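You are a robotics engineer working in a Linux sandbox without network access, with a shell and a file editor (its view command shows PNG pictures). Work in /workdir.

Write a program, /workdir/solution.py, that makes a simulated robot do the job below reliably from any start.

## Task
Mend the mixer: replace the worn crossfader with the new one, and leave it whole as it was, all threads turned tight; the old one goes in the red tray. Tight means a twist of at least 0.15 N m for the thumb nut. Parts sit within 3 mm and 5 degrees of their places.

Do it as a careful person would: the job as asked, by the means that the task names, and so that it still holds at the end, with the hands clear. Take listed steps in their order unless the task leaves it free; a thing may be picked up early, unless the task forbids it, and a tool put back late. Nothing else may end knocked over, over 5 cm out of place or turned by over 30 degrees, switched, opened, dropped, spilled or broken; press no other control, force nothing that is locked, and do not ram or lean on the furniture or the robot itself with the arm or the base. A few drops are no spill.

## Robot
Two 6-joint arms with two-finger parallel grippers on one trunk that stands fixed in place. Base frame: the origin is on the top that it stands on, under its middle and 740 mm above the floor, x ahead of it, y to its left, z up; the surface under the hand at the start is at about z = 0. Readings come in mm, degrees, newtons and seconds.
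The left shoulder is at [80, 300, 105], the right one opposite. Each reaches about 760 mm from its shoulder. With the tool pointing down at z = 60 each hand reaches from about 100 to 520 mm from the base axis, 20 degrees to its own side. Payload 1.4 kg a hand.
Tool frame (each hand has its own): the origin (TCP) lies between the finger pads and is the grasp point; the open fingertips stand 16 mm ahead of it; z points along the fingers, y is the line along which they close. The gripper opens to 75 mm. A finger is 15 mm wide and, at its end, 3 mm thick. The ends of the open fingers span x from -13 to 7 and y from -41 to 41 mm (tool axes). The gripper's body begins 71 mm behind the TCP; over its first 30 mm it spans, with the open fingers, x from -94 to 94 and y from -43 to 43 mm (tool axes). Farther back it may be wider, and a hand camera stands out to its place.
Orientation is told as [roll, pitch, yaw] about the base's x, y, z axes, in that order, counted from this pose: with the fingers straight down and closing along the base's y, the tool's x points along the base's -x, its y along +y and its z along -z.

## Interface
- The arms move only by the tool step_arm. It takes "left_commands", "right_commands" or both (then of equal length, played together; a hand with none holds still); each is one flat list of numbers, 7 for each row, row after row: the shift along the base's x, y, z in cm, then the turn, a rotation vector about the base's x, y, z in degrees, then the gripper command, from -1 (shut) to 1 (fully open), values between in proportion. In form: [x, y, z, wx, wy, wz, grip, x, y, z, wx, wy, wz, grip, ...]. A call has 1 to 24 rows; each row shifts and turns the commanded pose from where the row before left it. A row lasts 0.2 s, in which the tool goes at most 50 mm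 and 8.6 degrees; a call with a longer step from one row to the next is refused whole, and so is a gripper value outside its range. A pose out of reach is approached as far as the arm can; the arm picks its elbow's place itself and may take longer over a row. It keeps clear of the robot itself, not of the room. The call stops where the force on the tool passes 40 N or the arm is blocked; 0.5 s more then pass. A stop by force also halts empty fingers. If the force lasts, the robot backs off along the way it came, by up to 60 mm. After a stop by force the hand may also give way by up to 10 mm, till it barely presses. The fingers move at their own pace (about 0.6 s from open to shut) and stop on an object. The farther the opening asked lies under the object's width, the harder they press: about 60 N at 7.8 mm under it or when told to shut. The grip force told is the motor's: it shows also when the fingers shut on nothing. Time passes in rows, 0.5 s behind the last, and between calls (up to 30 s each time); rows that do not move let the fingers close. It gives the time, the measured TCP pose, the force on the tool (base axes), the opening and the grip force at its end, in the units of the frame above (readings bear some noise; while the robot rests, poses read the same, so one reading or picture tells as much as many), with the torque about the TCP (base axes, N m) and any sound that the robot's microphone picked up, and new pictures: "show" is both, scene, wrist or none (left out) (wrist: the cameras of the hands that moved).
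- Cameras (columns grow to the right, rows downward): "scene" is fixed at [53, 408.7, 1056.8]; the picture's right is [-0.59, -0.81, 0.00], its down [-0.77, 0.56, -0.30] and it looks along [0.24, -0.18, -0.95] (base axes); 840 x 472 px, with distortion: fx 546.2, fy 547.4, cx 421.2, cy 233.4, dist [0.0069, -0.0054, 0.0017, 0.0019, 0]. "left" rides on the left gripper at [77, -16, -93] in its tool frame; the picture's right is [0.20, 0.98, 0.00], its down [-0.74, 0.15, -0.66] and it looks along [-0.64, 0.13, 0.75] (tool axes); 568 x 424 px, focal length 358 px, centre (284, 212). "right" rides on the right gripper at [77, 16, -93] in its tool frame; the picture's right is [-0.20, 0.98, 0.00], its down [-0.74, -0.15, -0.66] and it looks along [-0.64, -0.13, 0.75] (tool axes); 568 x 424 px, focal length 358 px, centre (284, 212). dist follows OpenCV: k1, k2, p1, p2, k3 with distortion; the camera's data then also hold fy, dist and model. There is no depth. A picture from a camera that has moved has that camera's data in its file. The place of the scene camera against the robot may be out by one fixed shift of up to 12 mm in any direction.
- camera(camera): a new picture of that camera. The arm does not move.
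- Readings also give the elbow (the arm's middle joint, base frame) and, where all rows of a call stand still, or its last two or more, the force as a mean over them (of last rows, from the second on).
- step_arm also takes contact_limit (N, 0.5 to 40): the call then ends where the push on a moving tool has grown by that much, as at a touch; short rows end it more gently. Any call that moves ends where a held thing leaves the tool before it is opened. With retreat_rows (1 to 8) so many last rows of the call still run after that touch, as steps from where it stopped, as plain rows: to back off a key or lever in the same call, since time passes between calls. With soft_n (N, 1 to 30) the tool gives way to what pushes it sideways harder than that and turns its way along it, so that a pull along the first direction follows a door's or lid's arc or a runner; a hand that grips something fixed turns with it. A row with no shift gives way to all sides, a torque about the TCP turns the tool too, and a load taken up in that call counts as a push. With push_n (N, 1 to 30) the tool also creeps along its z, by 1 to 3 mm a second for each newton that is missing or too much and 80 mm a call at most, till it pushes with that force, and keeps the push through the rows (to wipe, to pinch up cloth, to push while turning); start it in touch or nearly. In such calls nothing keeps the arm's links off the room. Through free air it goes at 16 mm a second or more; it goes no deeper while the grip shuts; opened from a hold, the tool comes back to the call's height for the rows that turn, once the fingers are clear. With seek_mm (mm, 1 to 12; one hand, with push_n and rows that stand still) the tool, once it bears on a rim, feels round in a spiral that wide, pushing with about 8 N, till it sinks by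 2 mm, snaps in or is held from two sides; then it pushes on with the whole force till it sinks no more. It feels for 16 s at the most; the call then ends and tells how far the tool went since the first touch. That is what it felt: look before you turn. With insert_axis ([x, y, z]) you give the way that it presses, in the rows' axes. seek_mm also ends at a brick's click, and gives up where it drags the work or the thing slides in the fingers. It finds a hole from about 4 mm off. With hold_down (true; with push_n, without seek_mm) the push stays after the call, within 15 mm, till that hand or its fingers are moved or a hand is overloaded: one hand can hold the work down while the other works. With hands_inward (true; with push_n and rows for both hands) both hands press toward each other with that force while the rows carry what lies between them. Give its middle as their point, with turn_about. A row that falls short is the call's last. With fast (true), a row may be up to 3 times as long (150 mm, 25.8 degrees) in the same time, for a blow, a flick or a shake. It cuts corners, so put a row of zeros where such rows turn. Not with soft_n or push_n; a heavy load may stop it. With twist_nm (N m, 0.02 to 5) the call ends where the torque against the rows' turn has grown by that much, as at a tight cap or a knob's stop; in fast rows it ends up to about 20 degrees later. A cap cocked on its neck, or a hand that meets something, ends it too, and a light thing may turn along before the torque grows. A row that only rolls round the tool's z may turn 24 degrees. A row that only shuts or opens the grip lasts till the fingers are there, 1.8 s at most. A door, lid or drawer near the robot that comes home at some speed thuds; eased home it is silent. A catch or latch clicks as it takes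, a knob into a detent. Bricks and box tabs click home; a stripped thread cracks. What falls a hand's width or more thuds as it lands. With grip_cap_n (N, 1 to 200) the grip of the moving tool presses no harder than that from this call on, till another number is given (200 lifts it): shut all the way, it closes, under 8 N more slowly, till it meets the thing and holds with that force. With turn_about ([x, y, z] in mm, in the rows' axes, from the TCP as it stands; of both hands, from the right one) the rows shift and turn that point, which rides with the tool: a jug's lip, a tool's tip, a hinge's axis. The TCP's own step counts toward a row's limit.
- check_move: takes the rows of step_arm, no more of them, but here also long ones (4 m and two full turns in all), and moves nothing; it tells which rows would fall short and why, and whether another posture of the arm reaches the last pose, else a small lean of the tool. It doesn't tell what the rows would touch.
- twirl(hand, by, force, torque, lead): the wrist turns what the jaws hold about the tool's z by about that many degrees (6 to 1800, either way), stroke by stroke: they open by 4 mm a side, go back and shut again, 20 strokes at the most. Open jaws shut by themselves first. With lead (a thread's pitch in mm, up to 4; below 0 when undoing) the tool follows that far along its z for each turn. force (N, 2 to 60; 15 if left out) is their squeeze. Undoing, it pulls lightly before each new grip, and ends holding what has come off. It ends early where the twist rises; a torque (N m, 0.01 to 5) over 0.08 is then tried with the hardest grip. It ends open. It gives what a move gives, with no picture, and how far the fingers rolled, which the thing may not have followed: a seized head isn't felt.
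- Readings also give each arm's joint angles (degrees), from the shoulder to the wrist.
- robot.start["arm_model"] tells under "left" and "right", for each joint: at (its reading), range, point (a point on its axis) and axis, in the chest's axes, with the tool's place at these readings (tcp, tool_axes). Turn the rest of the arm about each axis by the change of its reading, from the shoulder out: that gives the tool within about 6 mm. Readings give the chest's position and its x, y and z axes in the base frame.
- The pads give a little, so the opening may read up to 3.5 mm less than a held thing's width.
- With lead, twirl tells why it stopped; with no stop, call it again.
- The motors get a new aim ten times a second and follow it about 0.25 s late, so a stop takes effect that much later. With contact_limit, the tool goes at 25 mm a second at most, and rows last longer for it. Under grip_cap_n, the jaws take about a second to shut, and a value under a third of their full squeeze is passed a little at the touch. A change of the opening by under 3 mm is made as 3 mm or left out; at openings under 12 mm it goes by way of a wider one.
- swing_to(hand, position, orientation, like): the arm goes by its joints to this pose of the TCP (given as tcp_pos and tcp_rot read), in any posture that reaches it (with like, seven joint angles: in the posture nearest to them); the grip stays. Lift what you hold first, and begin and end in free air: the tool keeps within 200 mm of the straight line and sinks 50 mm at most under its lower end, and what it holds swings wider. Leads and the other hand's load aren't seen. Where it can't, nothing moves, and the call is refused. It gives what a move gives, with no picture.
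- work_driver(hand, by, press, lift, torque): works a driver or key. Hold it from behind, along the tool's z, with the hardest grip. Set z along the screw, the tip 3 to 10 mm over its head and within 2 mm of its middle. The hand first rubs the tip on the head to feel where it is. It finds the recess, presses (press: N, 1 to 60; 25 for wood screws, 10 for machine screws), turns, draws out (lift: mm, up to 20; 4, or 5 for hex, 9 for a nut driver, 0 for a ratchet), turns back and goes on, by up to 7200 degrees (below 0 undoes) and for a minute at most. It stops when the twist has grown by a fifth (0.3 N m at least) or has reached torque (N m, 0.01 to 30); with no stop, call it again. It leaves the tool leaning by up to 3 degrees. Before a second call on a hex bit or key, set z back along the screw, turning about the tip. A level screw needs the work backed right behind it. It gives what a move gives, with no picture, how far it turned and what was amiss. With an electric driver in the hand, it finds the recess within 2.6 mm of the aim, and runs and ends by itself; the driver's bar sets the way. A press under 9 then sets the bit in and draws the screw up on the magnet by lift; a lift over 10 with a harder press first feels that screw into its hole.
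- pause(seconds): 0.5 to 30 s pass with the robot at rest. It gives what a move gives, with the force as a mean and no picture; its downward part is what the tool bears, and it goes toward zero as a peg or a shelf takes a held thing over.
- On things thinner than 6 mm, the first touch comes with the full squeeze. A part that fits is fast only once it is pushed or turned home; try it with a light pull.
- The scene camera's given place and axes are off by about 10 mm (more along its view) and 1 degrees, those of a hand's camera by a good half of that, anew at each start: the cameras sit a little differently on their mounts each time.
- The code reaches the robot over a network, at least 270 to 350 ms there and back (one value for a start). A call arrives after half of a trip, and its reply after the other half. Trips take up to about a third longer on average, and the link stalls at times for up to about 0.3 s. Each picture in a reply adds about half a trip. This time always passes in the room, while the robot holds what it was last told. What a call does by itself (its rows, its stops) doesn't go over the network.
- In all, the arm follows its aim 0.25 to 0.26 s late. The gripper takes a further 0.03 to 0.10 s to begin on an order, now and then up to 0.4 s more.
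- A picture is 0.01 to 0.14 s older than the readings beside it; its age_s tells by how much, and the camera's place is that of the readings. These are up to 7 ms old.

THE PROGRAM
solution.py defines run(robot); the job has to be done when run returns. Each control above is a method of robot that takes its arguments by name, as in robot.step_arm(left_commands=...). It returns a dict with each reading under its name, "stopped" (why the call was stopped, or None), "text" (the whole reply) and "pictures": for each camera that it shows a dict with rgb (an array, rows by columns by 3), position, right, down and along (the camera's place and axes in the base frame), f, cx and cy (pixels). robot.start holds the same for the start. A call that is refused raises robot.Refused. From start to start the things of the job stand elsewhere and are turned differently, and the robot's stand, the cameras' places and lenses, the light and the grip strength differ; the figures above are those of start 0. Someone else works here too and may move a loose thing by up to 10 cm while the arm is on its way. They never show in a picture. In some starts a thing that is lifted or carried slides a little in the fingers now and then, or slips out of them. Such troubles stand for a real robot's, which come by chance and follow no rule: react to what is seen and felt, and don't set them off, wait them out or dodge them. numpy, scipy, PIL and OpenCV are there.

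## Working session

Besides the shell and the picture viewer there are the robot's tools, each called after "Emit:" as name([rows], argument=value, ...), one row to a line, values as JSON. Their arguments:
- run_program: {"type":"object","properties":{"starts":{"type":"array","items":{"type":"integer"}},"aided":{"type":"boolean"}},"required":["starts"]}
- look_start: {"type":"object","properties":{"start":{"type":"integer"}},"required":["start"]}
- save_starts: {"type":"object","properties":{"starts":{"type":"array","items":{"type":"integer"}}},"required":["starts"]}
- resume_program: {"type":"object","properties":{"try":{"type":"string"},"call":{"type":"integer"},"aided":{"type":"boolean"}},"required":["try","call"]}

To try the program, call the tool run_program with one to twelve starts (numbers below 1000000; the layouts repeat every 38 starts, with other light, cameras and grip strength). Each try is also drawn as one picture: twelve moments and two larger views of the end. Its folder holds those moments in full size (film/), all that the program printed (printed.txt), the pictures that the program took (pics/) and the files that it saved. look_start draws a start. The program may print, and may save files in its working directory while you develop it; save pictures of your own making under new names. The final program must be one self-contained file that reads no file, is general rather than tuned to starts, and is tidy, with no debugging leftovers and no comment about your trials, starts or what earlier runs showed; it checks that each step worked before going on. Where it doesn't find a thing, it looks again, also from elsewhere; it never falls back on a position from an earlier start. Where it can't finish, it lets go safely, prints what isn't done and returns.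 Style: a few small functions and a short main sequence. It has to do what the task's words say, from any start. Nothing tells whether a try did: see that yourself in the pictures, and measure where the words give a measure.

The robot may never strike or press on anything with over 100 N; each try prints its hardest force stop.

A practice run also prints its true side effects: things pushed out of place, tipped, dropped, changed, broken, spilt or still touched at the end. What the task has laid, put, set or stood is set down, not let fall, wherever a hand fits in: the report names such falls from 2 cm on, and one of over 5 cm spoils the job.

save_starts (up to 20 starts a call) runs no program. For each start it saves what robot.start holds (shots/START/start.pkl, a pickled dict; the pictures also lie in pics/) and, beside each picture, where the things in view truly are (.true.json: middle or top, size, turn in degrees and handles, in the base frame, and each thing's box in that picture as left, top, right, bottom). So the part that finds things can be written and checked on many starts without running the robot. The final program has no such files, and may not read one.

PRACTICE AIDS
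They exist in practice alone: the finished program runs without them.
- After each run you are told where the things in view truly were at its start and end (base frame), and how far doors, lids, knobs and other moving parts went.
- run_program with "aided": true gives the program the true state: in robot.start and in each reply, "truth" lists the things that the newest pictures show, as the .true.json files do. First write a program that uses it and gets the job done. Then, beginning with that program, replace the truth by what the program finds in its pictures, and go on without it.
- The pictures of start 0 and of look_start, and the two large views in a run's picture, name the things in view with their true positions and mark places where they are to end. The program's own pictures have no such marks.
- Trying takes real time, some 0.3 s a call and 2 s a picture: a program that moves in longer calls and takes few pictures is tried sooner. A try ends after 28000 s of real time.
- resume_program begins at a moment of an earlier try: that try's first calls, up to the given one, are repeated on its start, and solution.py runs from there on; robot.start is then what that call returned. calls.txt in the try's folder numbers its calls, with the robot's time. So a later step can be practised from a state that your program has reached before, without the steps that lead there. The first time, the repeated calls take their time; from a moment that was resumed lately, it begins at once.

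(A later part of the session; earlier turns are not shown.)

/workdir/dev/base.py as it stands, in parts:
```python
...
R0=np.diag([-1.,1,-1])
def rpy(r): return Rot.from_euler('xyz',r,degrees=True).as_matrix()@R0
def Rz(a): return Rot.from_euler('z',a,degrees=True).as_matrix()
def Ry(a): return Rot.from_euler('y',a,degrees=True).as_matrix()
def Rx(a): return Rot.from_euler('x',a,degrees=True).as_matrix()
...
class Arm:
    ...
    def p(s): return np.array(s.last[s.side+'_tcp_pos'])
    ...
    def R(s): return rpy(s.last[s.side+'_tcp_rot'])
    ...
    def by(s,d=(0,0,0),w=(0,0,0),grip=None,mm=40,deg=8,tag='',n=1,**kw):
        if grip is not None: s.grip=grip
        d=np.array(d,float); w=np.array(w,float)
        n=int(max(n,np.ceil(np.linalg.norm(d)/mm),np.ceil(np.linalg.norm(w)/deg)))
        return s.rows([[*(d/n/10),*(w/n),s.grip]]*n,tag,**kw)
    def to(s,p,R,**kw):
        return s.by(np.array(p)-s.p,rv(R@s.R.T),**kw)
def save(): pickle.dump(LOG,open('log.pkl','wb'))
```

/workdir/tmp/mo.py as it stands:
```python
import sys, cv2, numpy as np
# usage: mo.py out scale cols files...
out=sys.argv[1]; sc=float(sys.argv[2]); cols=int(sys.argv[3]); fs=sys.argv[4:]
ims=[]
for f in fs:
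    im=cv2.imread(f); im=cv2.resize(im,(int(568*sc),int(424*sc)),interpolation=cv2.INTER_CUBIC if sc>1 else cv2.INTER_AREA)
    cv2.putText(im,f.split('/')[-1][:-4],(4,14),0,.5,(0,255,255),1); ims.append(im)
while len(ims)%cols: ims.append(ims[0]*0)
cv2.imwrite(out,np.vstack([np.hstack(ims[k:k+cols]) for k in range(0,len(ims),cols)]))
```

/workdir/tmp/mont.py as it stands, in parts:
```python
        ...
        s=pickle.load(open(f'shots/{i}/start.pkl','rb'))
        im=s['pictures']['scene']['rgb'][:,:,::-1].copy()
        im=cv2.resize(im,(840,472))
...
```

View /workdir/tmp/o.png

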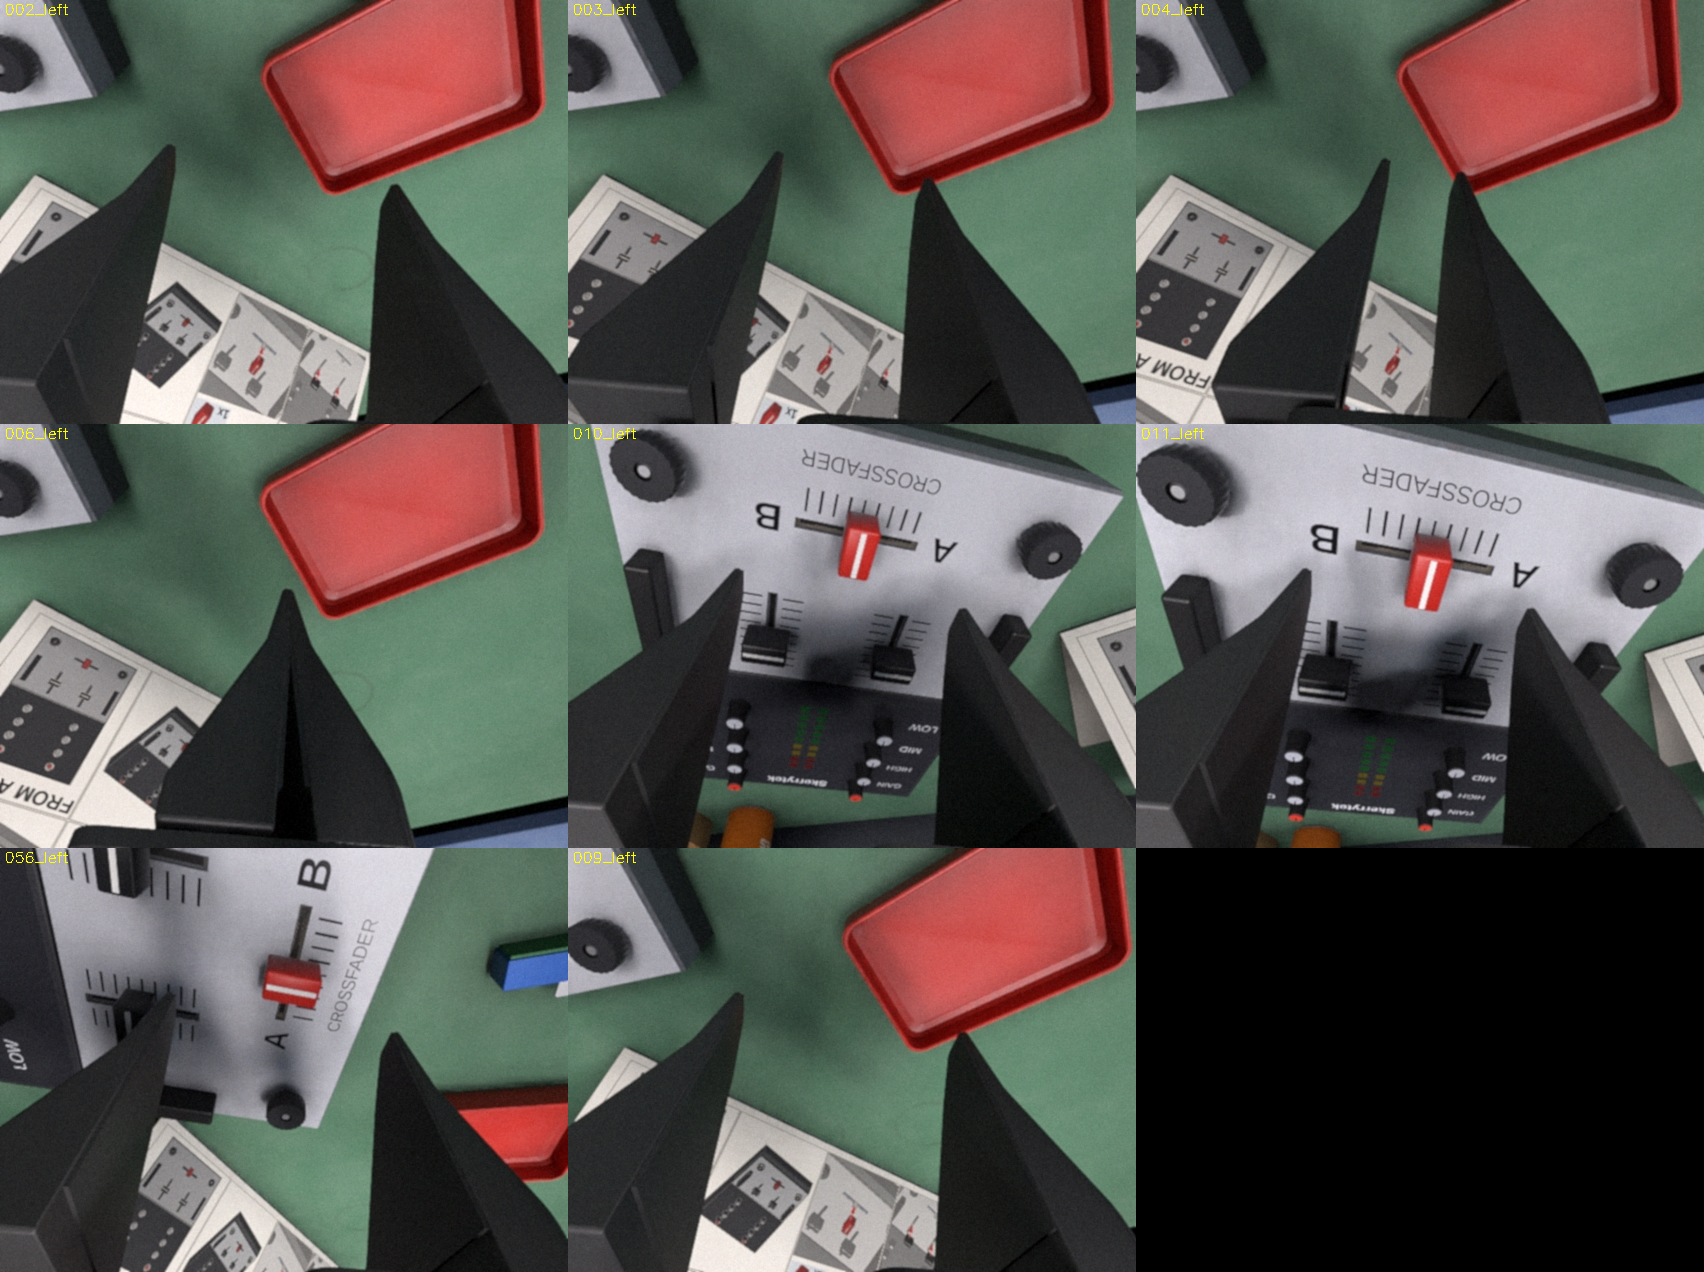

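```bash
cd /workdir; cat > dev/kin.py <<'E'
import numpy as np, pickle, json
from scipy.spatial.transform import Rotation as Rot
def truth(i):
    th={}
    for c in ['scene','left','right']:
        for t in json.load(open(f'/workdir/shots/{i}/pics/000_{c}.true.json'))['things']:
            th.setdefault(t['name'],t)
    return th
def start(i): return pickle.load(open(f'/workdir/shots/{i}/start.pkl','rb'))
E
cat > tmp/a.py <<'E'
import sys; sys.path.insert(0,'dev')
from kin import *
from base import *
parts={'nA':(-85,-122),'nB':(85,-122),'cA':(-36,-38),'cB':(36,-38),'x':(0,-108),'hA':(-97,-60),'hB':(97,-60)}
for i in range(38):
    th=truth(i); m=th['scratch mixer']; M=np.array(m['centre'][:2]); R=Rz(m['yaw'])[:2,:2]
    s=''
    for side,b in (('L',(60,300)),('R',(60,-300))):
        d=[M+R@np.array(v)-b for v in parts.values()]
        r=[int(np.linalg.norm(x)) for x in d]
        az=np.degrees(np.arctan2(d[4][1],d[4][0]))
        rel=(m['yaw']+90-az+180)%360-180
        n=th.get('new crossfader'); 
        rn=int(np.linalg.norm(np.array(n['centre'][:2])-b)) if n else -1
        rt=int(np.linalg.norm(np.array(th['red tray']['centre'][:2])-b))
        if max(r)<520: s+=f' {side} {r} rel {rel:.0f} new {rn} tray {rt} |'
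        else: s+=f' {side} ({min(r)}-{max(r)}) new {rn} tray {rt} |'
    print(i,s)
# parts in mixer frame
import collections
acc=collections.defaultdict(list)
for i in range(40):
    L=json.load(open(f'shots/{i}/pics/000_scene.true.json'))['things']
    m=L[0]
    if m['name']!='scratch mixer': continue
    for t in L:
        if 'centre' in t:
            v=Rz(m['yaw']).T@(np.array(t['centre'])-np.array(m['centre'][:2]+[0]))
            nm=t['name']+('+' if v[0]>0 and t['name'] in('thumb nut','black fader cap') else '')
            acc[nm].append([*v,(t['yaw']-m['yaw']+180)%360-180])
for k,v in acc.items(): print(k,len(v),np.mean(v,0).round(2),np.std(v,0).round(1))
E
python3 tmp/a.py
```

```text
0  L [371, 271, 403, 368, 325, 424, 326] rel -35 new -1 tray 342 | R (393-578) new -1 tray 747 |
1  L [228, 196, 285, 275, 209, 287, 259] rel -11 new 339 tray 338 | R (390-579) new 274 tray 728 |
2  L [258, 240, 323, 317, 248, 319, 303] rel -6 new 245 tray 342 | R (376-569) new 360 tray 704 |
3  L [237, 239, 308, 309, 237, 300, 301] rel 1 new 209 tray 352 | R (405-599) new 684 tray 822 |
4  L [229, 120, 249, 215, 172, 275, 179] rel -41 new 383 tray 364 | R (474-655) new 240 tray 770 |
5  L [252, 120, 260, 217, 186, 293, 172] rel -51 new 239 tray 489 | R (511-695) new 388 tray 780 |
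6  L [260, 224, 318, 306, 241, 320, 287] rel -12 new 260 tray 427 | R (449-641) new 367 tray 832 |
7  L [255, 167, 288, 260, 210, 307, 228] rel -31 new -1 tray 454 | R (505-697) new -1 tray 821 |
8  L (598-788) new 823 tray 431 | R [175, 330, 266, 322, 256, 208, 364] rel 64 new 565 tray 206 |
9  L [214, 164, 262, 246, 184, 270, 227] rel -17 new 342 tray 410 | R (422-611) new 283 tray 730 |
10  L [250, 218, 309, 298, 232, 310, 281] rel -11 new 301 tray 468 | R (396-588) new 324 tray 782 |
11  L [228, 178, 277, 262, 200, 285, 242] rel -17 new 326 tray 473 | R (439-631) new 324 tray 826 |
12  L [250, 144, 274, 240, 197, 298, 203] rel -39 new -1 tray 466 | R (522-715) new -1 tray 826 |
13  L [371, 246, 388, 343, 312, 417, 293] rel -47 new 367 tray 178 | R (470-655) new 273 tray 720 |
14  L [221, 198, 281, 274, 206, 281, 260] rel -8 new -1 tray 433 | R (421-613) new -1 tray 755 |
15  L [280, 165, 301, 262, 224, 327, 220] rel -42 new 283 tray 454 | R (485-672) new 343 tray 813 |
16  L [305, 343, 391, 404, 327, 368, 404] rel 13 new 193 tray 343 | R (329-523) new 561 tray 703 |
17  L [225, 166, 270, 251, 192, 281, 229] rel -21 new 409 tray 386 | R (448-640) new 316 tray 755 |
18  L [281, 209, 324, 300, 245, 336, 271] rel -25 new 363 tray 374 | R (470-662) new 353 tray 816 |
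19  L [300, 171, 312, 268, 238, 344, 220] rel -49 new 407 tray 510 | R (407-539) new 193 tray 564 |
20  L [319, 309, 390, 386, 316, 382, 372] rel -4 new 235 tray 402 | R (388-582) new 691 tray 814 |
21  L [217, 115, 240, 208, 162, 264, 176] rel -38 new 309 tray 557 | R (514-706) new 347 tray 819 |
22  L (470-663) new 417 tray 835 | R [410, 373, 313, 293, 369, 360, 311] rel -167 new 203 tray 411 |
23  L [409, 319, 447, 415, 369, 464, 375] rel -31 new 398 tray 317 | R (470-661) new 326 tray 731 |
24  L (530-721) new 835 tray 337 | R [216, 341, 314, 358, 282, 265, 387] rel 47 new 439 tray 366 |
25  L (483-674) new -1 tray 907 | R [425, 372, 328, 299, 377, 379, 309] rel -161 new -1 tray 448 |
26  L [274, 186, 309, 280, 230, 326, 246] rel -31 new 378 tray 405 | R (425-609) new 222 tray 769 |
27  L [241, 150, 272, 243, 194, 292, 211] rel -33 new 243 tray 541 | R (502-695) new 398 tray 870 |
28  L [397, 265, 410, 362, 336, 442, 309] rel -50 new -1 tray 278 | R (440-617) new -1 tray 726 |
29  L [319, 248, 364, 339, 285, 375, 308] rel -24 new 156 tray 420 | R (414-605) new 539 tray 783 |
30  L [246, 260, 322, 327, 252, 309, 322] rel 5 new 151 tray 328 | R (361-553) new 631 tray 741 |
31  L [327, 183, 329, 278, 258, 366, 223] rel -57 new 438 tray 462 | R [515, 469, 418, 395, 472, 465, 406] rel -164 new 166 tray 589 |
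32  L [284, 114, 250, 183, 200, 302, 119] rel -86 new 410 tray 509 | R (532-650) new 203 tray 568 |
33  L [316, 227, 352, 322, 274, 369, 286] rel -31 new 292 tray 429 | R (446-636) new 343 tray 776 |
34  L [243, 158, 277, 250, 199, 295, 220] rel -30 new 248 tray 531 | R (473-665) new 356 tray 807 |
35  L [269, 154, 289, 250, 212, 315, 209] rel -43 new 462 tray 513 | R (537-729) new 409 tray 867 |
36  L [342, 288, 396, 377, 318, 401, 350] rel -18 new 393 tray 457 | R (445-638) new 327 tray 848 |
37  L (493-687) new 499 tray 941 | R [467, 422, 370, 346, 423, 418, 359] rel -164 new 125 tray 448 |
scratch mixer 40 [ 0.  0. 38.  0.] [0. 0. 0. 0.]
face plate 40 [  0.12 -74.89  69.     0.  ] [0.6 0.5 0.  0. ]
thumb nut 39 [ -84.96 -121.93   69.      0.  ] [0.9 0.6 0.  0. ]
black fader cap 37 [-35.84 -37.99  72.     0.  ] [0.5 0.3 0.  0. ]
thumb nut+ 38 [  85.11 -121.97   69.      0.  ] [0.8 0.7 0.  0. ]
black fader cap+ 39 [ 36.12 -37.89  72.     0.  ] [0.5 0.4 0.  0. ]
red fader cap 40 [   0.18 -106.99   72.      0.  ] [0.7 0.5 0.  0. ]
worn crossfader 26 [ 8.0000e-02 -1.0705e+02  5.4000e+01  0.0000e+00] [0.6 0.5 0.  0. ]
cable tie tub 33 [260.8  397.56  56.     2.61] [88.1 69.3  0.  10.8]
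red tray 40 [-239.97  -73.38   13.     -1.15] [ 73.8 138.2   0.   44.4]
jack packet 30 [377.7  392.17  20.     9.7 ] [91.9 74.4  0.  10.9]
contact cleaner tin 28 [491.54 403.6   70.     3.29] [97.2 90.3  0.  11.5]
leaflet 38 [-367.55  230.08  133.      2.42] [ 73.  136.2   0.   16.8]
new crossfader 34 [158.74 -16.6   10.    12.65] [121.4 148.3   0.  109.6]
gaffer roll 1 [-869.83  548.12   24.     -5.  ] [0. 0. 0. 0.]
```

```bash
cd /workdir; cat >> dev/kin.py <<'E'
def fk(model,q):
    R=np.eye(3); t=np.zeros(3); J=[]
    for at,pt,ax,qi in zip(model['at'],model['point'],model['axis'],q):
        ax=np.array(ax); pt=np.array(pt)
        if not ax.any(): J.append((np.zeros(3),np.zeros(3))); continue
        ax=ax/np.linalg.norm(ax)
        J.append((R@pt+t+[0,0,105],R@ax))
        Ri=Rot.from_rotvec(ax*np.radians(qi-at)).as_matrix()
        t=t+R@(pt-Ri@pt); R=R@Ri
    return R@np.array(model['tcp'])+t+[0,0,105], R@np.array(model['tool_axes']).T, J
def ik(model,p,Rt,q0=None):
    q=np.array(model['at'] if q0 is None else q0,float); lo,hi=np.array(model['range']).T
    for it in range(100):
        pp,R,J=fk(model,q)
        e=np.r_[p-pp,Rot.from_matrix(Rt@R.T).as_rotvec()*200]
        if np.linalg.norm(e)<.05: break
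        A=np.array([np.r_[np.cross(a,pp-o),a*200] for o,a in J]).T
        dq=np.linalg.solve(A.T@A+np.eye(7)*50,A.T@e)
        q=np.clip(q+np.clip(np.degrees(dq),-20,20),lo,hi)
    return q,np.linalg.norm(e)
E
cat > tmp/a.py <<'E'
import sys; sys.path.insert(0,'dev')
from kin import *
from base import *
s=start(0); m=s['arm_model']['left']
for e in pickle.load(open('runs/004_start0/log.pkl','rb'))[::8]:
    L=e[3]; p,R,_=fk(m,L['left_joint angles']); print(p.round(1),L['left_tcp_pos'],L['left_joint angles'])
for tilt in (-10,0,5,10,20,35,50):
  out=[]
  for r in (60,80,100,120,160,200,250,300,350,400,430,450,470,500,550,600):
    zs=[z for z in range(0,420,10) if ik(m,np.array([60+r,300,z]),Ry(-tilt)@R0)[1]<.2]
    out.append(f"{r}:{zs[0]}-{zs[-1]}" if zs else f"{r}:x")
  print(tilt,' '.join(out))
E
python3 tmp/a.py; python3 -c "
import pickle
L=pickle.load(open('/workdir/runs/004_start0/log.pkl','rb'))
print(L[1][3]['text'][-900:]); print(L[6][3]['text'][-1200:])"
```

```text
[396.6 296.4 116.6] [396.5, 296.6, 116.2] [0.4, 25.1, 0.0, 75.9, 79.8, 89.7, 0.4]
[330.6 120.5 131.1] [330.7, 120.6, 131.2] [37.7, 19.7, 0.0, 80.0, 80.1, 90.2, -31.4]
[334.5 118.7 105. ] [334.7, 118.8, 105.5] [37.6, 20.7, 0.0, 84.6, 74.7, 90.2, -31.9]
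[330.3 121.9 103.5] [330.1, 121.7, 103.4] [37.6, 19.8, 0.0, 86.2, 74.3, 90.2, -31.9]
[330.4 121.1 104.4] [330.7, 121.5, 104.6] [37.7, 19.7, 0.0, 86.1, 74.3, 90.2, -32.0]
[331.4 119.5 108.8] [331.2, 119.6, 109.2] [37.8, 19.9, 0.0, 84.8, 75.2, 90.2, -31.8]
-10 60:0-110 80:0-120 100:0-130 120:0-130 160:0-140 200:0-140 250:0-140 300:0-120 350:0-90 400:0-30 430:x 450:x 470:x 500:x 550:x 600:x
0 60:0-120 80:0-130 100:0-140 120:0-150 160:0-170 200:0-170 250:0-170 300:0-160 350:0-140 400:0-110 430:0-80 450:0-50 470:0-0 500:x 550:x 600:x
5 60:0-120 80:0-140 100:0-150 120:0-170 160:0-180 200:0-190 250:0-190 300:0-190 350:0-170 400:0-140 430:0-110 450:0-90 470:0-60 500:x 550:x 600:x
10 60:0-130 80:0-150 100:0-160 120:0-180 160:0-200 200:0-210 250:0-210 300:0-210 350:0-190 400:0-170 430:0-140 450:0-120 470:0-100 500:0-40 550:x 600:x
20 60:0-140 80:0-170 100:0-190 120:0-210 160:0-230 200:0-250 250:0-250 300:0-250 350:0-250 400:0-220 430:0-210 450:0-190 470:0-170 500:0-130 550:0-30 600:x
35 60:50-180 80:20-220 100:0-240 120:0-260 160:0-290 200:0-310 250:0-320 300:0-330 350:0-320 400:0-300 430:0-290 450:0-280 470:0-260 500:0-230 550:0-170 600:0-70
50 60:140-250 80:120-290 100:100-310 120:70-330 160:10-360 200:0-380 250:0-390 300:0-400 350:0-390 400:0-380 430:0-360 450:0-350 470:0-340 500:0-310 550:0-270 600:0-210
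time: 2.2
left_tcp_pos: [395.1, 296.7, 151.2]
left_tcp_rot: [-0.3, 0.5, 0.0]
left_ft_force: [-2.3, -0.9, -0.8]
left_torque: [-0.01, -0.04, 0.01]
left_finger_gap: 75.0
left_grasp_force: 0.1
left_joint angles: [0.4, 25.5, 0.0, 67.4, 87.6, 89.7, 0.4]
left_elbow: [194.1, 299.0, 343.0]
left hand out of reach, approached as far as the arm can: row 2 (row 2: joint 4 at its end (1 is at the shoulder); short by 32.0 mm and 0.0 degrees)
right_tcp_pos: [396.9, -296.0, 121.7]
right_tcp_rot: [0.3, 1.5, 0.1]
right_ft_force: [-0.4, -0.6, -0.4]
right_torque: [0.01, -0.03, 0.0]
right_finger_gap: 75.0
right_grasp_force: 0.0
right_joint angles: [0.5, 26.0, 0.0, 73.6, 81.9, 89.7, 0.4]
right_elbow: [196.0, -298.9, 341.9]
left joints allow a turn about the tool's z of: [120.0, -120.0]
chest position: [0.2, 0.0, 104.9]
chest axes: [[1.0, 0.0, 0.0], [0.0, 1.0, 0.0], [0.0, 0.0, 1.0]]
time: 9.4
left_tcp_pos: [394.6, 295.8, 150.4]
left_tcp_rot: [-0.2, 0.7, -0.5]
left_ft_force: [0.5, -0.5, -0.2]
left_torque: [0.0, 0.0, 0.0]
left_finger_gap: 75.0
left_grasp_force: 0.1
left_joint angles: [0.6, 25.5, 0.0, 67.6, 87.6, 89.8, 0.1]
left_elbow: [194.0, 299.1, 343.1]
left hand out of reach, approached as far as the arm can: row 1 (row 1: joint 4 at its end (1 is at the shoulder); short by 18.0 mm and 6.0 degrees)
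right_tcp_pos: [396.9, -296.0, 121.7]
right_tcp_rot: [0.3, 1.5, 0.1]
right_ft_force: [0.0, -0.8, 0.9]
right_torque: [0.01, -0.02, 0.01]
right_finger_gap: 75.0
right_grasp_force: 0.1
right_joint angles: [0.5, 26.0, 0.0, 73.6, 81.9, 89.7, 0.4]
right_elbow: [196.0, -298.9, 341.9]
left joints allow a turn about the tool's z of: [120.0, -120.0]
chest position: [0.2, 0.0, 104.9]
chest axes: [[1.0, 0.0, 0.0], [0.0, 1.0, 0.0], [0.0, 0.0, 1.0]]
```

```bash
cd /workdir
cat > tmp/a.py <<'E'
import sys; sys.path.insert(0,'dev')
from kin import *
from base import *
ims=[]
for i in range(0,40,3):
    s=start(i)
    for side in ('left','right'):
        p=s['pictures'][side]; R=rpy(s[side+'_tcp_rot']); t=np.array(s[side+'_tcp_pos'])
        if i<13: print(i,side,p['rgb'].shape,p['f'],p['cx'],p['cy'],p.get('dist'),(R.T@(p['position']-t)).round(1),(R.T@p['along']).round(3),(R.T@p['right']).round(3))
# layouts top view
W=np.full((5*330,8*250,3),255,np.uint8)
for i in range(38):
    th=truth(i); ox,oy=(i%8)*250+125,(i//8)*330+250
    def px(v): return np.array([ox-v[1]*.16,oy-v[0]*.16*1.0]).astype(int)
    for n,t in th.items():
        if 'centre' not in t or n in('thumb nut','black fader cap','red fader cap','worn crossfader','gaffer roll'): continue
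        c=np.array(t['centre']); sx,sy=t['size'][:2]
        P=np.array([px(c+Rz(t['yaw'])@np.array([a*sx/2,b*sy/2,0])) for a,b in((1,1),(1,-1),(-1,-1),(-1,1))])
        col={'scratch mixer':(60,60,60),'face plate':(200,200,200),'new crossfader':(255,0,0),'red tray':(0,0,255),'leaflet':(150,220,220)}.get(n,(0,140,255))
        cv2.fillConvexPoly(W,P,col)
    for b in((60,300),(60,-300)):
        cv2.circle(W,tuple(px(b)),7,(0,0,0),-1); cv2.circle(W,tuple(px(b)),int(430*.16),(0,160,0),1)
    cv2.putText(W,str(i),(ox-110,oy+50),0,.6,(0,0,0),1)
W=np.vstack([W[k*330+100:k*330+320] for k in range(5)])
cv2.imwrite('tmp/o.png',W)
E
python3 tmp/a.py
```

```text
0 left (424, 568, 3) 358.2 284.0 212.0 None [ 77.6 -16.5 -92.5] [-0.643  0.132  0.754] [0.202 0.979 0.001]
0 right (424, 568, 3) 358.2 284.0 212.0 None [ 77.3  16.1 -93.4] [-0.642 -0.134  0.755] [-0.203  0.979  0.002]
3 left (424, 568, 3) 358.2 284.0 212.0 None [ 77.8 -16.7 -92.3] [-0.643  0.131  0.755] [0.2   0.98  0.001]
3 right (424, 568, 3) 358.2 284.0 212.0 None [ 77.4  16.2 -93.5] [-0.643 -0.135  0.754] [-0.204  0.979  0.001]
6 left (424, 568, 3) 358.2 284.0 212.0 None [ 77.2 -15.8 -92.1] [-0.643  0.133  0.754] [ 0.202  0.98  -0.   ]
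6 right (424, 568, 3) 358.2 284.0 212.0 None [ 77.9  16.2 -93.4] [-0.644 -0.133  0.754] [-0.203  0.979 -0.001]
9 left (424, 568, 3) 358.2 284.0 212.0 None [ 77.4 -15.9 -92. ] [-0.642  0.133  0.755] [ 0.202  0.979 -0.001]
9 right (424, 568, 3) 358.2 284.0 212.0 None [ 77.6  15.6 -93.6] [-0.642 -0.133  0.755] [-0.203  0.979  0.   ]
12 left (424, 568, 3) 358.2 284.0 212.0 None [ 77.  -15.9 -92.4] [-0.643  0.134  0.754] [0.204 0.979 0.   ]
12 right (424, 568, 3) 358.2 284.0 212.0 None [ 77.8  15.8 -93.5] [-0.643 -0.133  0.754] [-0.201  0.98   0.001]
```

View /workdir/tmp/o.png

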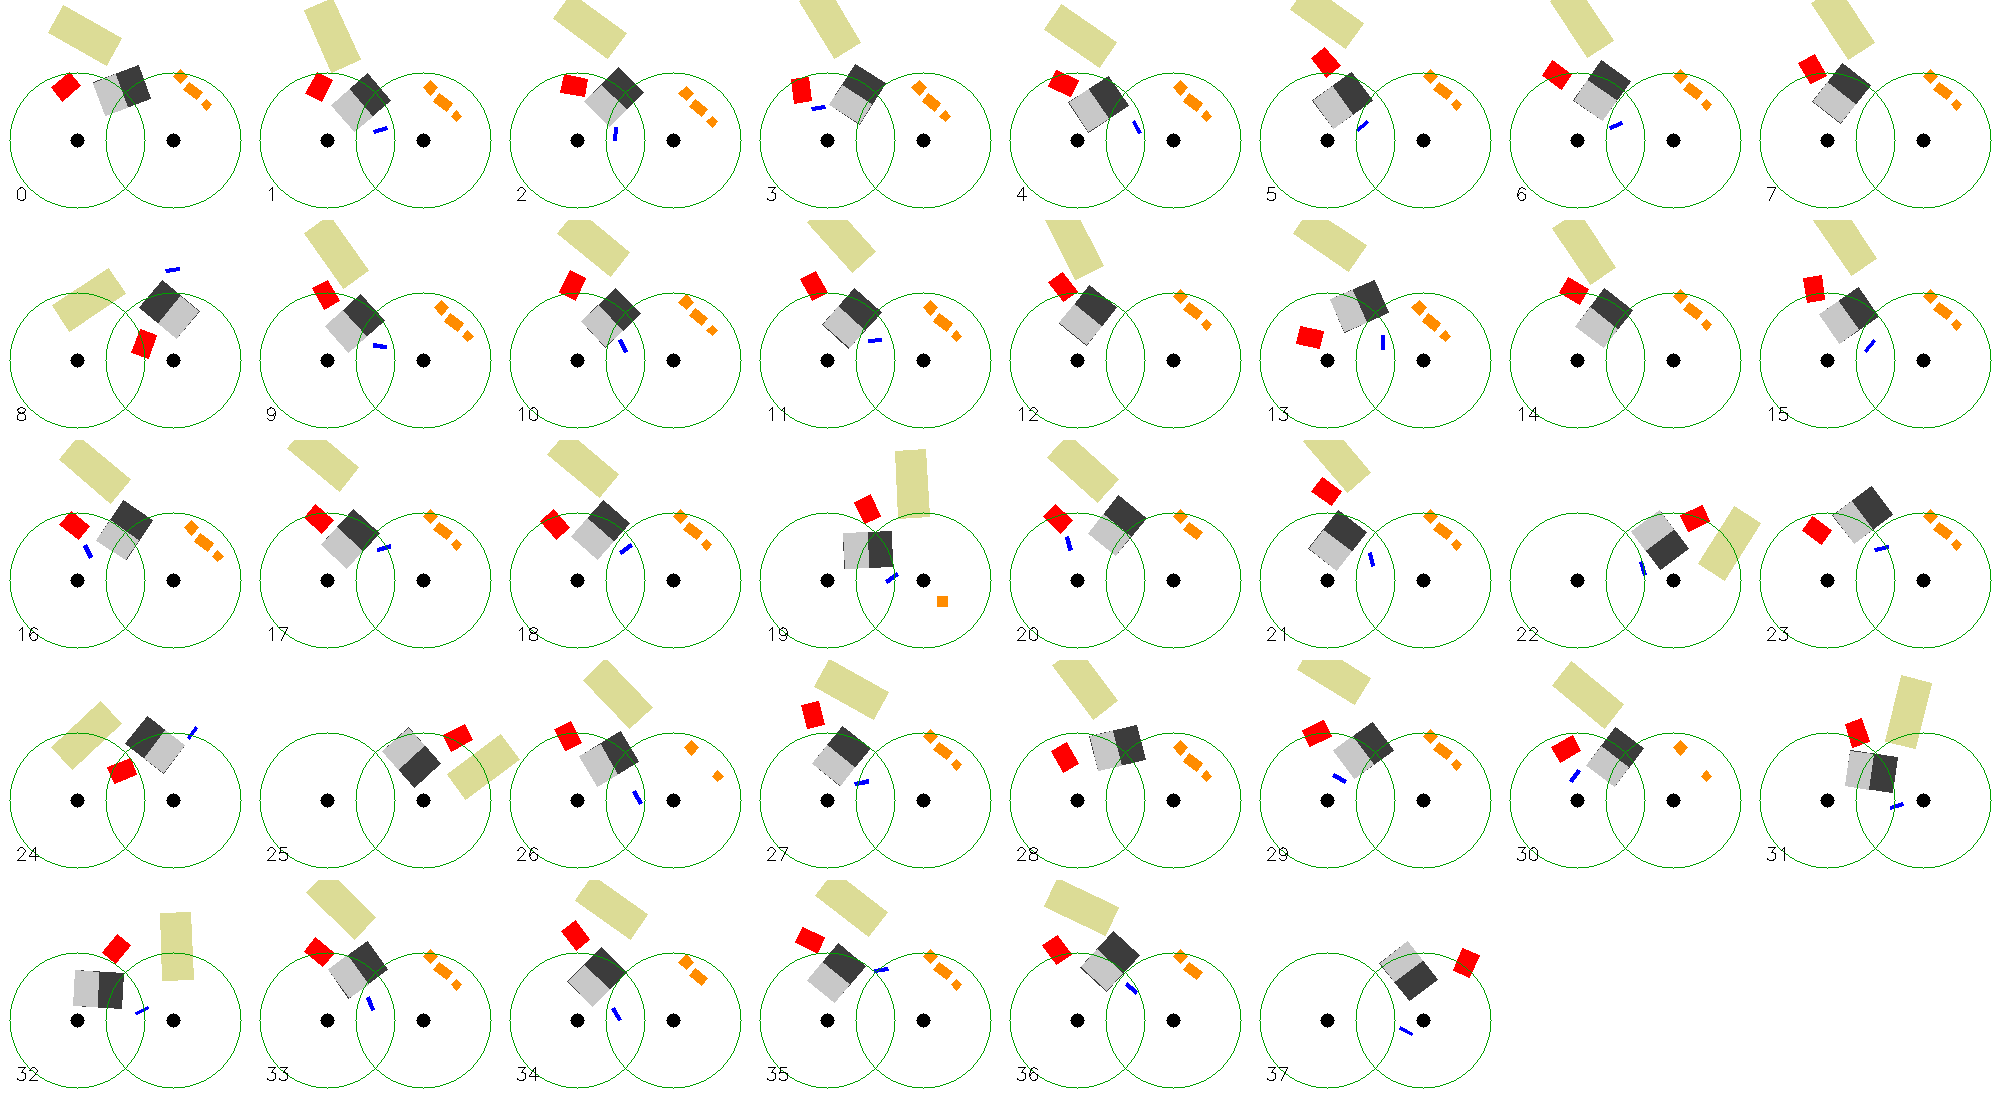

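```bash
cd /workdir; cat > dev/e2.py <<'E'
def campose(side):
    s=1 if side=='left' else -1
    al=np.array([-.643,.133*s,.754]); al/=np.linalg.norm(al); ri=np.array([.2025*s,.979,0]); ri-=al*(ri@al); ri/=np.linalg.norm(ri)
    return np.array([77.4,-16.2*s,-93.]),np.array([ri,np.cross(al,ri),al]).T
def plan_views(model,M,RM):
    c,RC=campose('left'); out=[]
    for (x,y,z,tilt,pref) in [(0,-75,300,0,1),(0,-20,320,0,-1),(0,70,300,0,1),(-40,-100,230,5,-1),(40,-100,230,5,1),(0,-60,240,0,-1),(0,60,240,0,-1)]:
        best=None
        for yaw in range(0,360,10):
            Rc=Rz(yaw)@Rx(tilt)@np.diag([1.,-1,-1])
            R=Rc@RC.T; p=M+RM@np.array([x,y,z])+Rc[:,1]*30-R@c
            q,e=ik(model,p,R)
            if e<.2 and q[6]*pref>0:
                sc=min(88-q[4],118-abs(q[6]),88-abs(q[5]-90))
                if best is None or sc>best[0]: best=(sc,p,R,q)
        print((x,y,z),None if best is None else (best[0],best[1].round(),best[3].round()))
        if best: out.append(best)
    return out
def run(robot):
    a=Arm(robot,'left')
    m0=[t for t in robot.start['truth'] if t['name']=='scratch mixer'][0]
    M=np.array(m0['centre'][:2]+[0.]); RM=Rz(m0['yaw'])
    def m(x,y,z): return M+RM@np.array([x,y,z])
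    V=plan_views(robot.start['arm_model']['left'],M,RM)
    a.to([300,300,155],R0,tag='up')
    for v in sorted(V,key=lambda v:v[3][6]):
        e=Rot.from_matrix(v[2]@R0).as_euler('xyz',degrees=True)
        try:
            a.last=robot.swing_to(hand='left',position=list(v[1]),orientation=list(e))
        except robot.Refused as ex: print('refused',ex); continue
        a.by(tag='view',show='wrist')
    a.to([280,330,155],R0,tag='up')
    a.to([150,560,60],Rz(80)@R0,tag='mat',show='both')
    for g in (0.3,-0.4,-.7,-1,1):
        a.by(grip=g,tag='g',show='wrist')
    save()
E
(cat dev/base.py; sed -n '/^def fk/,$p' dev/kin.py; cat dev/e2.py) > solution.py
cat > tmp/a.py <<'E'
import sys; sys.path.insert(0,'dev'); sys.path.insert(0,'.')
from kin import start,truth
from solution import *
m=truth(2)['scratch mixer']
plan_views(start(2)['arm_model']['left'],np.array(m['centre'][:2]+[0]),Rz(m['yaw']))
E
python3 tmp/a.py
```

```text
(0, -75, 300) (np.float64(22.87010537666319), array([272., 149., 178.]), array([  3., -20.,   0., 125.,  64.,  50.,  95.]))
(0, -20, 320) (np.float64(10.925439371147945), array([289.,  72., 198.]), array([  71.,    3.,    0.,  101.,   77.,  131., -101.]))
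(0, 70, 300) (np.float64(19.22173601055961), array([384.,  47., 178.]), array([18., 21.,  0., 83., 69., 49., 89.]))
(-40, -100, 230) (np.float64(26.734711593088683), array([272., 158., 106.]), array([ 70.,  -3.,   0., 131.,  61., 135., -88.]))
(40, -100, 230) (np.float64(32.7304120012587), array([234., 128., 106.]), array([  7.,  -8.,   0., 136.,  55.,  44.,  74.]))
(0, -60, 240) (np.float64(22.830322652304858), array([261., 100., 118.]), array([ 75.,  -1.,   0., 123.,  62., 131., -95.]))
(0, 60, 240) (np.float64(18.099198179399707), array([348.,  11., 118.]), array([ 65.,  28.,   0.,  86.,  70., 131., -94.]))
```

```bash
cd /workdir; sed -i 's/(-40,-100,230,5,-1),(40,-100,230,5,1),(0,-60,240,0,-1),(0,60,240,0,-1)/(-40,-100,265,5,-1),(40,-100,265,5,1),(0,-60,265,0,-1),(0,60,265,0,-1)/' dev/e2.py; (cat dev/base.py; sed -n '/^def fk/,$p' dev/kin.py; cat dev/e2.py) > solution.py
```

```text
(no output)
```

Emit:
run_program(starts=[2], aided=true)

```text
start 2: the program ran to its end; ended at 46 s after 22 calls; force stops 0; side effects: none; picture: runs/005_start2/film.png
truly, at the start (base frame, mm): scratch mixer middle [330.0, 68.0, 38.0], turned -135.0 degrees; face plate middle [277.0, 121.0, 69.0], turned -135.0 degrees; new crossfader middle [100.0, 58.0, 10.0], turned -4.0 degrees; thumb nut middle [304.0, 214.0, 69.0], turned -135.0 degrees; black fader cap middle [328.0, 120.0, 72.0], turned -135.0 degrees; thumb nut middle [183.0, 94.0, 69.0], turned -135.0 degrees; black fader cap middle [277.0, 69.0, 72.0], turned -135.0 degrees; red fader cap middle [254.0, 144.0, 72.0], turned -135.0 degrees; worn crossfader middle [254.0, 144.0, 54.0], turned -135.0 degrees; scrap tray top [402.0, 316.0, 4.0], turned -101.0 degrees; red tray middle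 [402.0, 316.0, 13.0], turned -101.0 degrees; cable tie tub middle [354.0, -382.0, 56.0], turned -135.0 degrees; jack packet middle [262.0, -460.0, 20.0], turned -128.0 degrees; leaflet middle [774.0, 220.0, 133.0], turned -126.0 degrees; contact cleaner tin middle [177.0, -544.0, 70.0], turned -135.0 degrees
truly, at the end (base frame, mm): scratch mixer middle [322.0, 65.0, 38.0], turned -132.0 degrees; face plate middle [267.0, 115.0, 69.0], turned -132.0 degrees; new crossfader middle [100.0, 58.0, 10.0], turned -4.0 degrees; thumb nut middle [289.0, 209.0, 69.0], turned -132.0 degrees; black fader cap middle [318.0, 117.0, 72.0], turned -132.0 degrees; thumb nut middle [175.0, 84.0, 69.0], turned -132.0 degrees; black fader cap middle [270.0, 63.0, 72.0], turned -132.0 degrees; red fader cap middle [243.0, 136.0, 72.0], turned -132.0 degrees; worn crossfader middle [243.0, 136.0, 54.0], turned -132.0 degrees; scrap tray top [402.0, 316.0, 4.0], turned -101.0 degrees; cable tie tub middle [354.0, -382.0, 56.0], turned -135.0 degrees; jack packet middle [262.0, -460.0, 20.0], turned -128.0 degrees; red tray middle [402.0, 316.0, 13.0], turned -101.0 degrees; contact cleaner tin middle [177.0, -544.0, 70.0], turned -135.0 degrees
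.]))
(0, -20, 320) (np.float64(10.925439371147945), array([289.,  72., 198.]), array([  71.,    3.,    0.,  101.,   77.,  131., -101.]))
(0, 70, 300) (np.float64(19.22173601055961), array([384.,  47., 178.]), array([18., 21.,  0., 83., 69., 49., 89.]))
(-40, -100, 265) (np.float64(18.00227196181504), array([272., 158., 141.]), array([ 70.,  -6.,   0., 126.,  70., 135., -88.]))
(40, -100, 265) (np.float64(29.63530826757895), array([231., 128., 141.]), array([  7., -21.,   0., 137.,  57.,  44.,  88.]))
(0, -60, 265) (np.float64(20.03840592730242), array([261., 100., 143.]), array([ 75.,  -3.,   0., 119.,  68., 131., -95.]))
(0, 60, 265) (np.float64(12.776599080039503), array([348.,  11., 143.]), array([ 65.,  28.,   0.,  82.,  75., 131., -94.]))
up t 10.9 [303.2, 298.7, 154.1] [0.1, -0.3, 0.0] F [2.7, -0.4, 0.8] T [0.0, -0.03, 0.02] gap 74.9 0.0 stop None 
view t 13.9 [289.7, 71.3, 199.5] [-8.5, 39.9, -174.2] F [0.8, -0.6, 0.5] T [-0.01, -0.01, 0.03] gap 74.9 0.0 stop None 
view t 16.5 [261.6, 99.7, 143.7] [-10.5, 39.9, -175.7] F [0.6, -2.5, 1.2] T [0.04, 0.03, -0.01] gap 74.9 0.0 stop None 
view t 19.3 [346.1, 11.0, 144.2] [-9.6, 40.1, -165.3] F [-0.1, 1.8, -0.2] T [-0.04, -0.02, 0.0] gap 74.9 0.1 stop None 
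view t 22.1 [272.5, 157.3, 140.4] [-12.6, 44.3, -167.1] F [0.8, -1.7, 0.0] T [0.06, 0.03, -0.04] gap 74.9 0.0 stop None 
view t 25.6 [231.3, 128.8, 139.8] [-12.3, 44.3, 72.8] F [-0.1, 0.3, -0.7] T [0.03, -0.04, 0.03] gap 74.9 0.1 stop None 
view t 28.5 [383.1, 48.1, 179.0] [-10.0, 40.4, 64.8] F [-2.9, 0.9, -1.7] T [-0.02, -0.02, -0.01] gap 74.9 0.1 stop None 
view t 31.3 [273.1, 147.6, 179.0] [-10.0, 40.1, 84.3] F [0.8, 0.4, 1.4] T [0.02, 0.01, 0.02] gap 74.9 0.0 stop None 
up t 34.8 [279.2, 330.7, 154.7] [-0.5, 0.2, 0.6] F [0.9, -0.8, 1.5] T [-0.01, 0.0, 0.05] gap 74.9 0.0 stop None 
mat t 37.7 [150.5, 557.9, 58.7] [0.2, -0.2, 79.1] F [0.3, -1.4, -0.3] T [-0.02, 0.02, -0.01] gap 74.9 0.0 stop None 
g t 39.4 [150.8, 558.6, 59.1] [0.2, -0.3, 79.1] F [-0.5, -1.1, 0.4] T [0.0, 0.0, -0.02] gap 48.8 0.0 stop None 
g t 40.8 [150.5, 558.9, 58.9] [0.2, -0.3, 79.3] F [0.6, 0.6, 0.5] T [-0.01, 0.01, 0.01] gap 23.1 0.3 stop None 
g t 42.3 [150.6, 558.9, 59.0] [0.2, -0.3, 79.4] F [-0.1, -0.9, -0.7] T [0.01, 0.0, -0.03] gap 10.9 0.0 stop None 
g t 43.7 [150.6, 559.0, 58.9] [0.2, -0.3, 79.4] F [-0.8, -1.1, 0.2] T [0.0, 0.02, 0.02] gap 0.0 41.8 stop None 
g t 45.4 [150.3, 559.1, 59.0] [0.2, -0.4, 79.5] F [-1.0, -0.7, 0.7] T [0.02, 0.03, -0.01] gap 74.9 0.1 stop None
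```

```bash
cd /workdir; P=runs/005_start2/pics; ls $P/*left.png | tr '\n' ' '; python3 tmp/mo.py tmp/o.png 1 3 $(ls $P/*left.png | sed -n 2,10p); python3 -c "
import pickle
for e in pickle.load(open('/workdir/runs/005_start2/log.pkl','rb')):
    t=[x for x in e[3].get('truth',[]) if x['name']=='scratch mixer']
    print(e[0],e[3]['time'],t and (t[0]['centre'],t[0]['yaw']))"
```

```text
runs/005_start2/pics/000_left.png runs/005_start2/pics/004_left.png runs/005_start2/pics/006_left.png runs/005_start2/pics/009_left.png runs/005_start2/pics/011_left.png runs/005_start2/pics/014_left.png runs/005_start2/pics/017_left.png runs/005_start2/pics/019_left.png runs/005_start2/pics/022_left.png runs/005_start2/pics/023_left.png runs/005_start2/pics/024_left.png runs/005_start2/pics/025_left.png runs/005_start2/pics/026_left.png runs/005_start2/pics/028_left.png up 10.9 ([330.0, 68.0, 38.0], -135.0)
view 13.9 ([330.0, 68.0, 38.0], -135.0)
view 16.5 ([330.0, 68.0, 38.0], -135.0)
view 19.3 ([330.0, 68.0, 38.0], -135.0)
view 22.1 ([330.0, 68.0, 38.0], -135.0)
view 25.6 ([322.0, 65.0, 38.0], -132.0)
view 28.5 ([322.0, 65.0, 38.0], -132.0)
view 31.3 ([322.0, 65.0, 38.0], -132.0)
up 34.8 ([322.0, 65.0, 38.0], -132.0)
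mat 37.7 ([322.0, 65.0, 38.0], -132.0)
g 39.4 ([322.0, 65.0, 38.0], -132.0)
g 40.8 ([322.0, 65.0, 38.0], -132.0)
g 42.3 ([322.0, 65.0, 38.0], -132.0)
g 43.7 ([322.0, 65.0, 38.0], -132.0)
g 45.4 ([322.0, 65.0, 38.0], -132.0)
```

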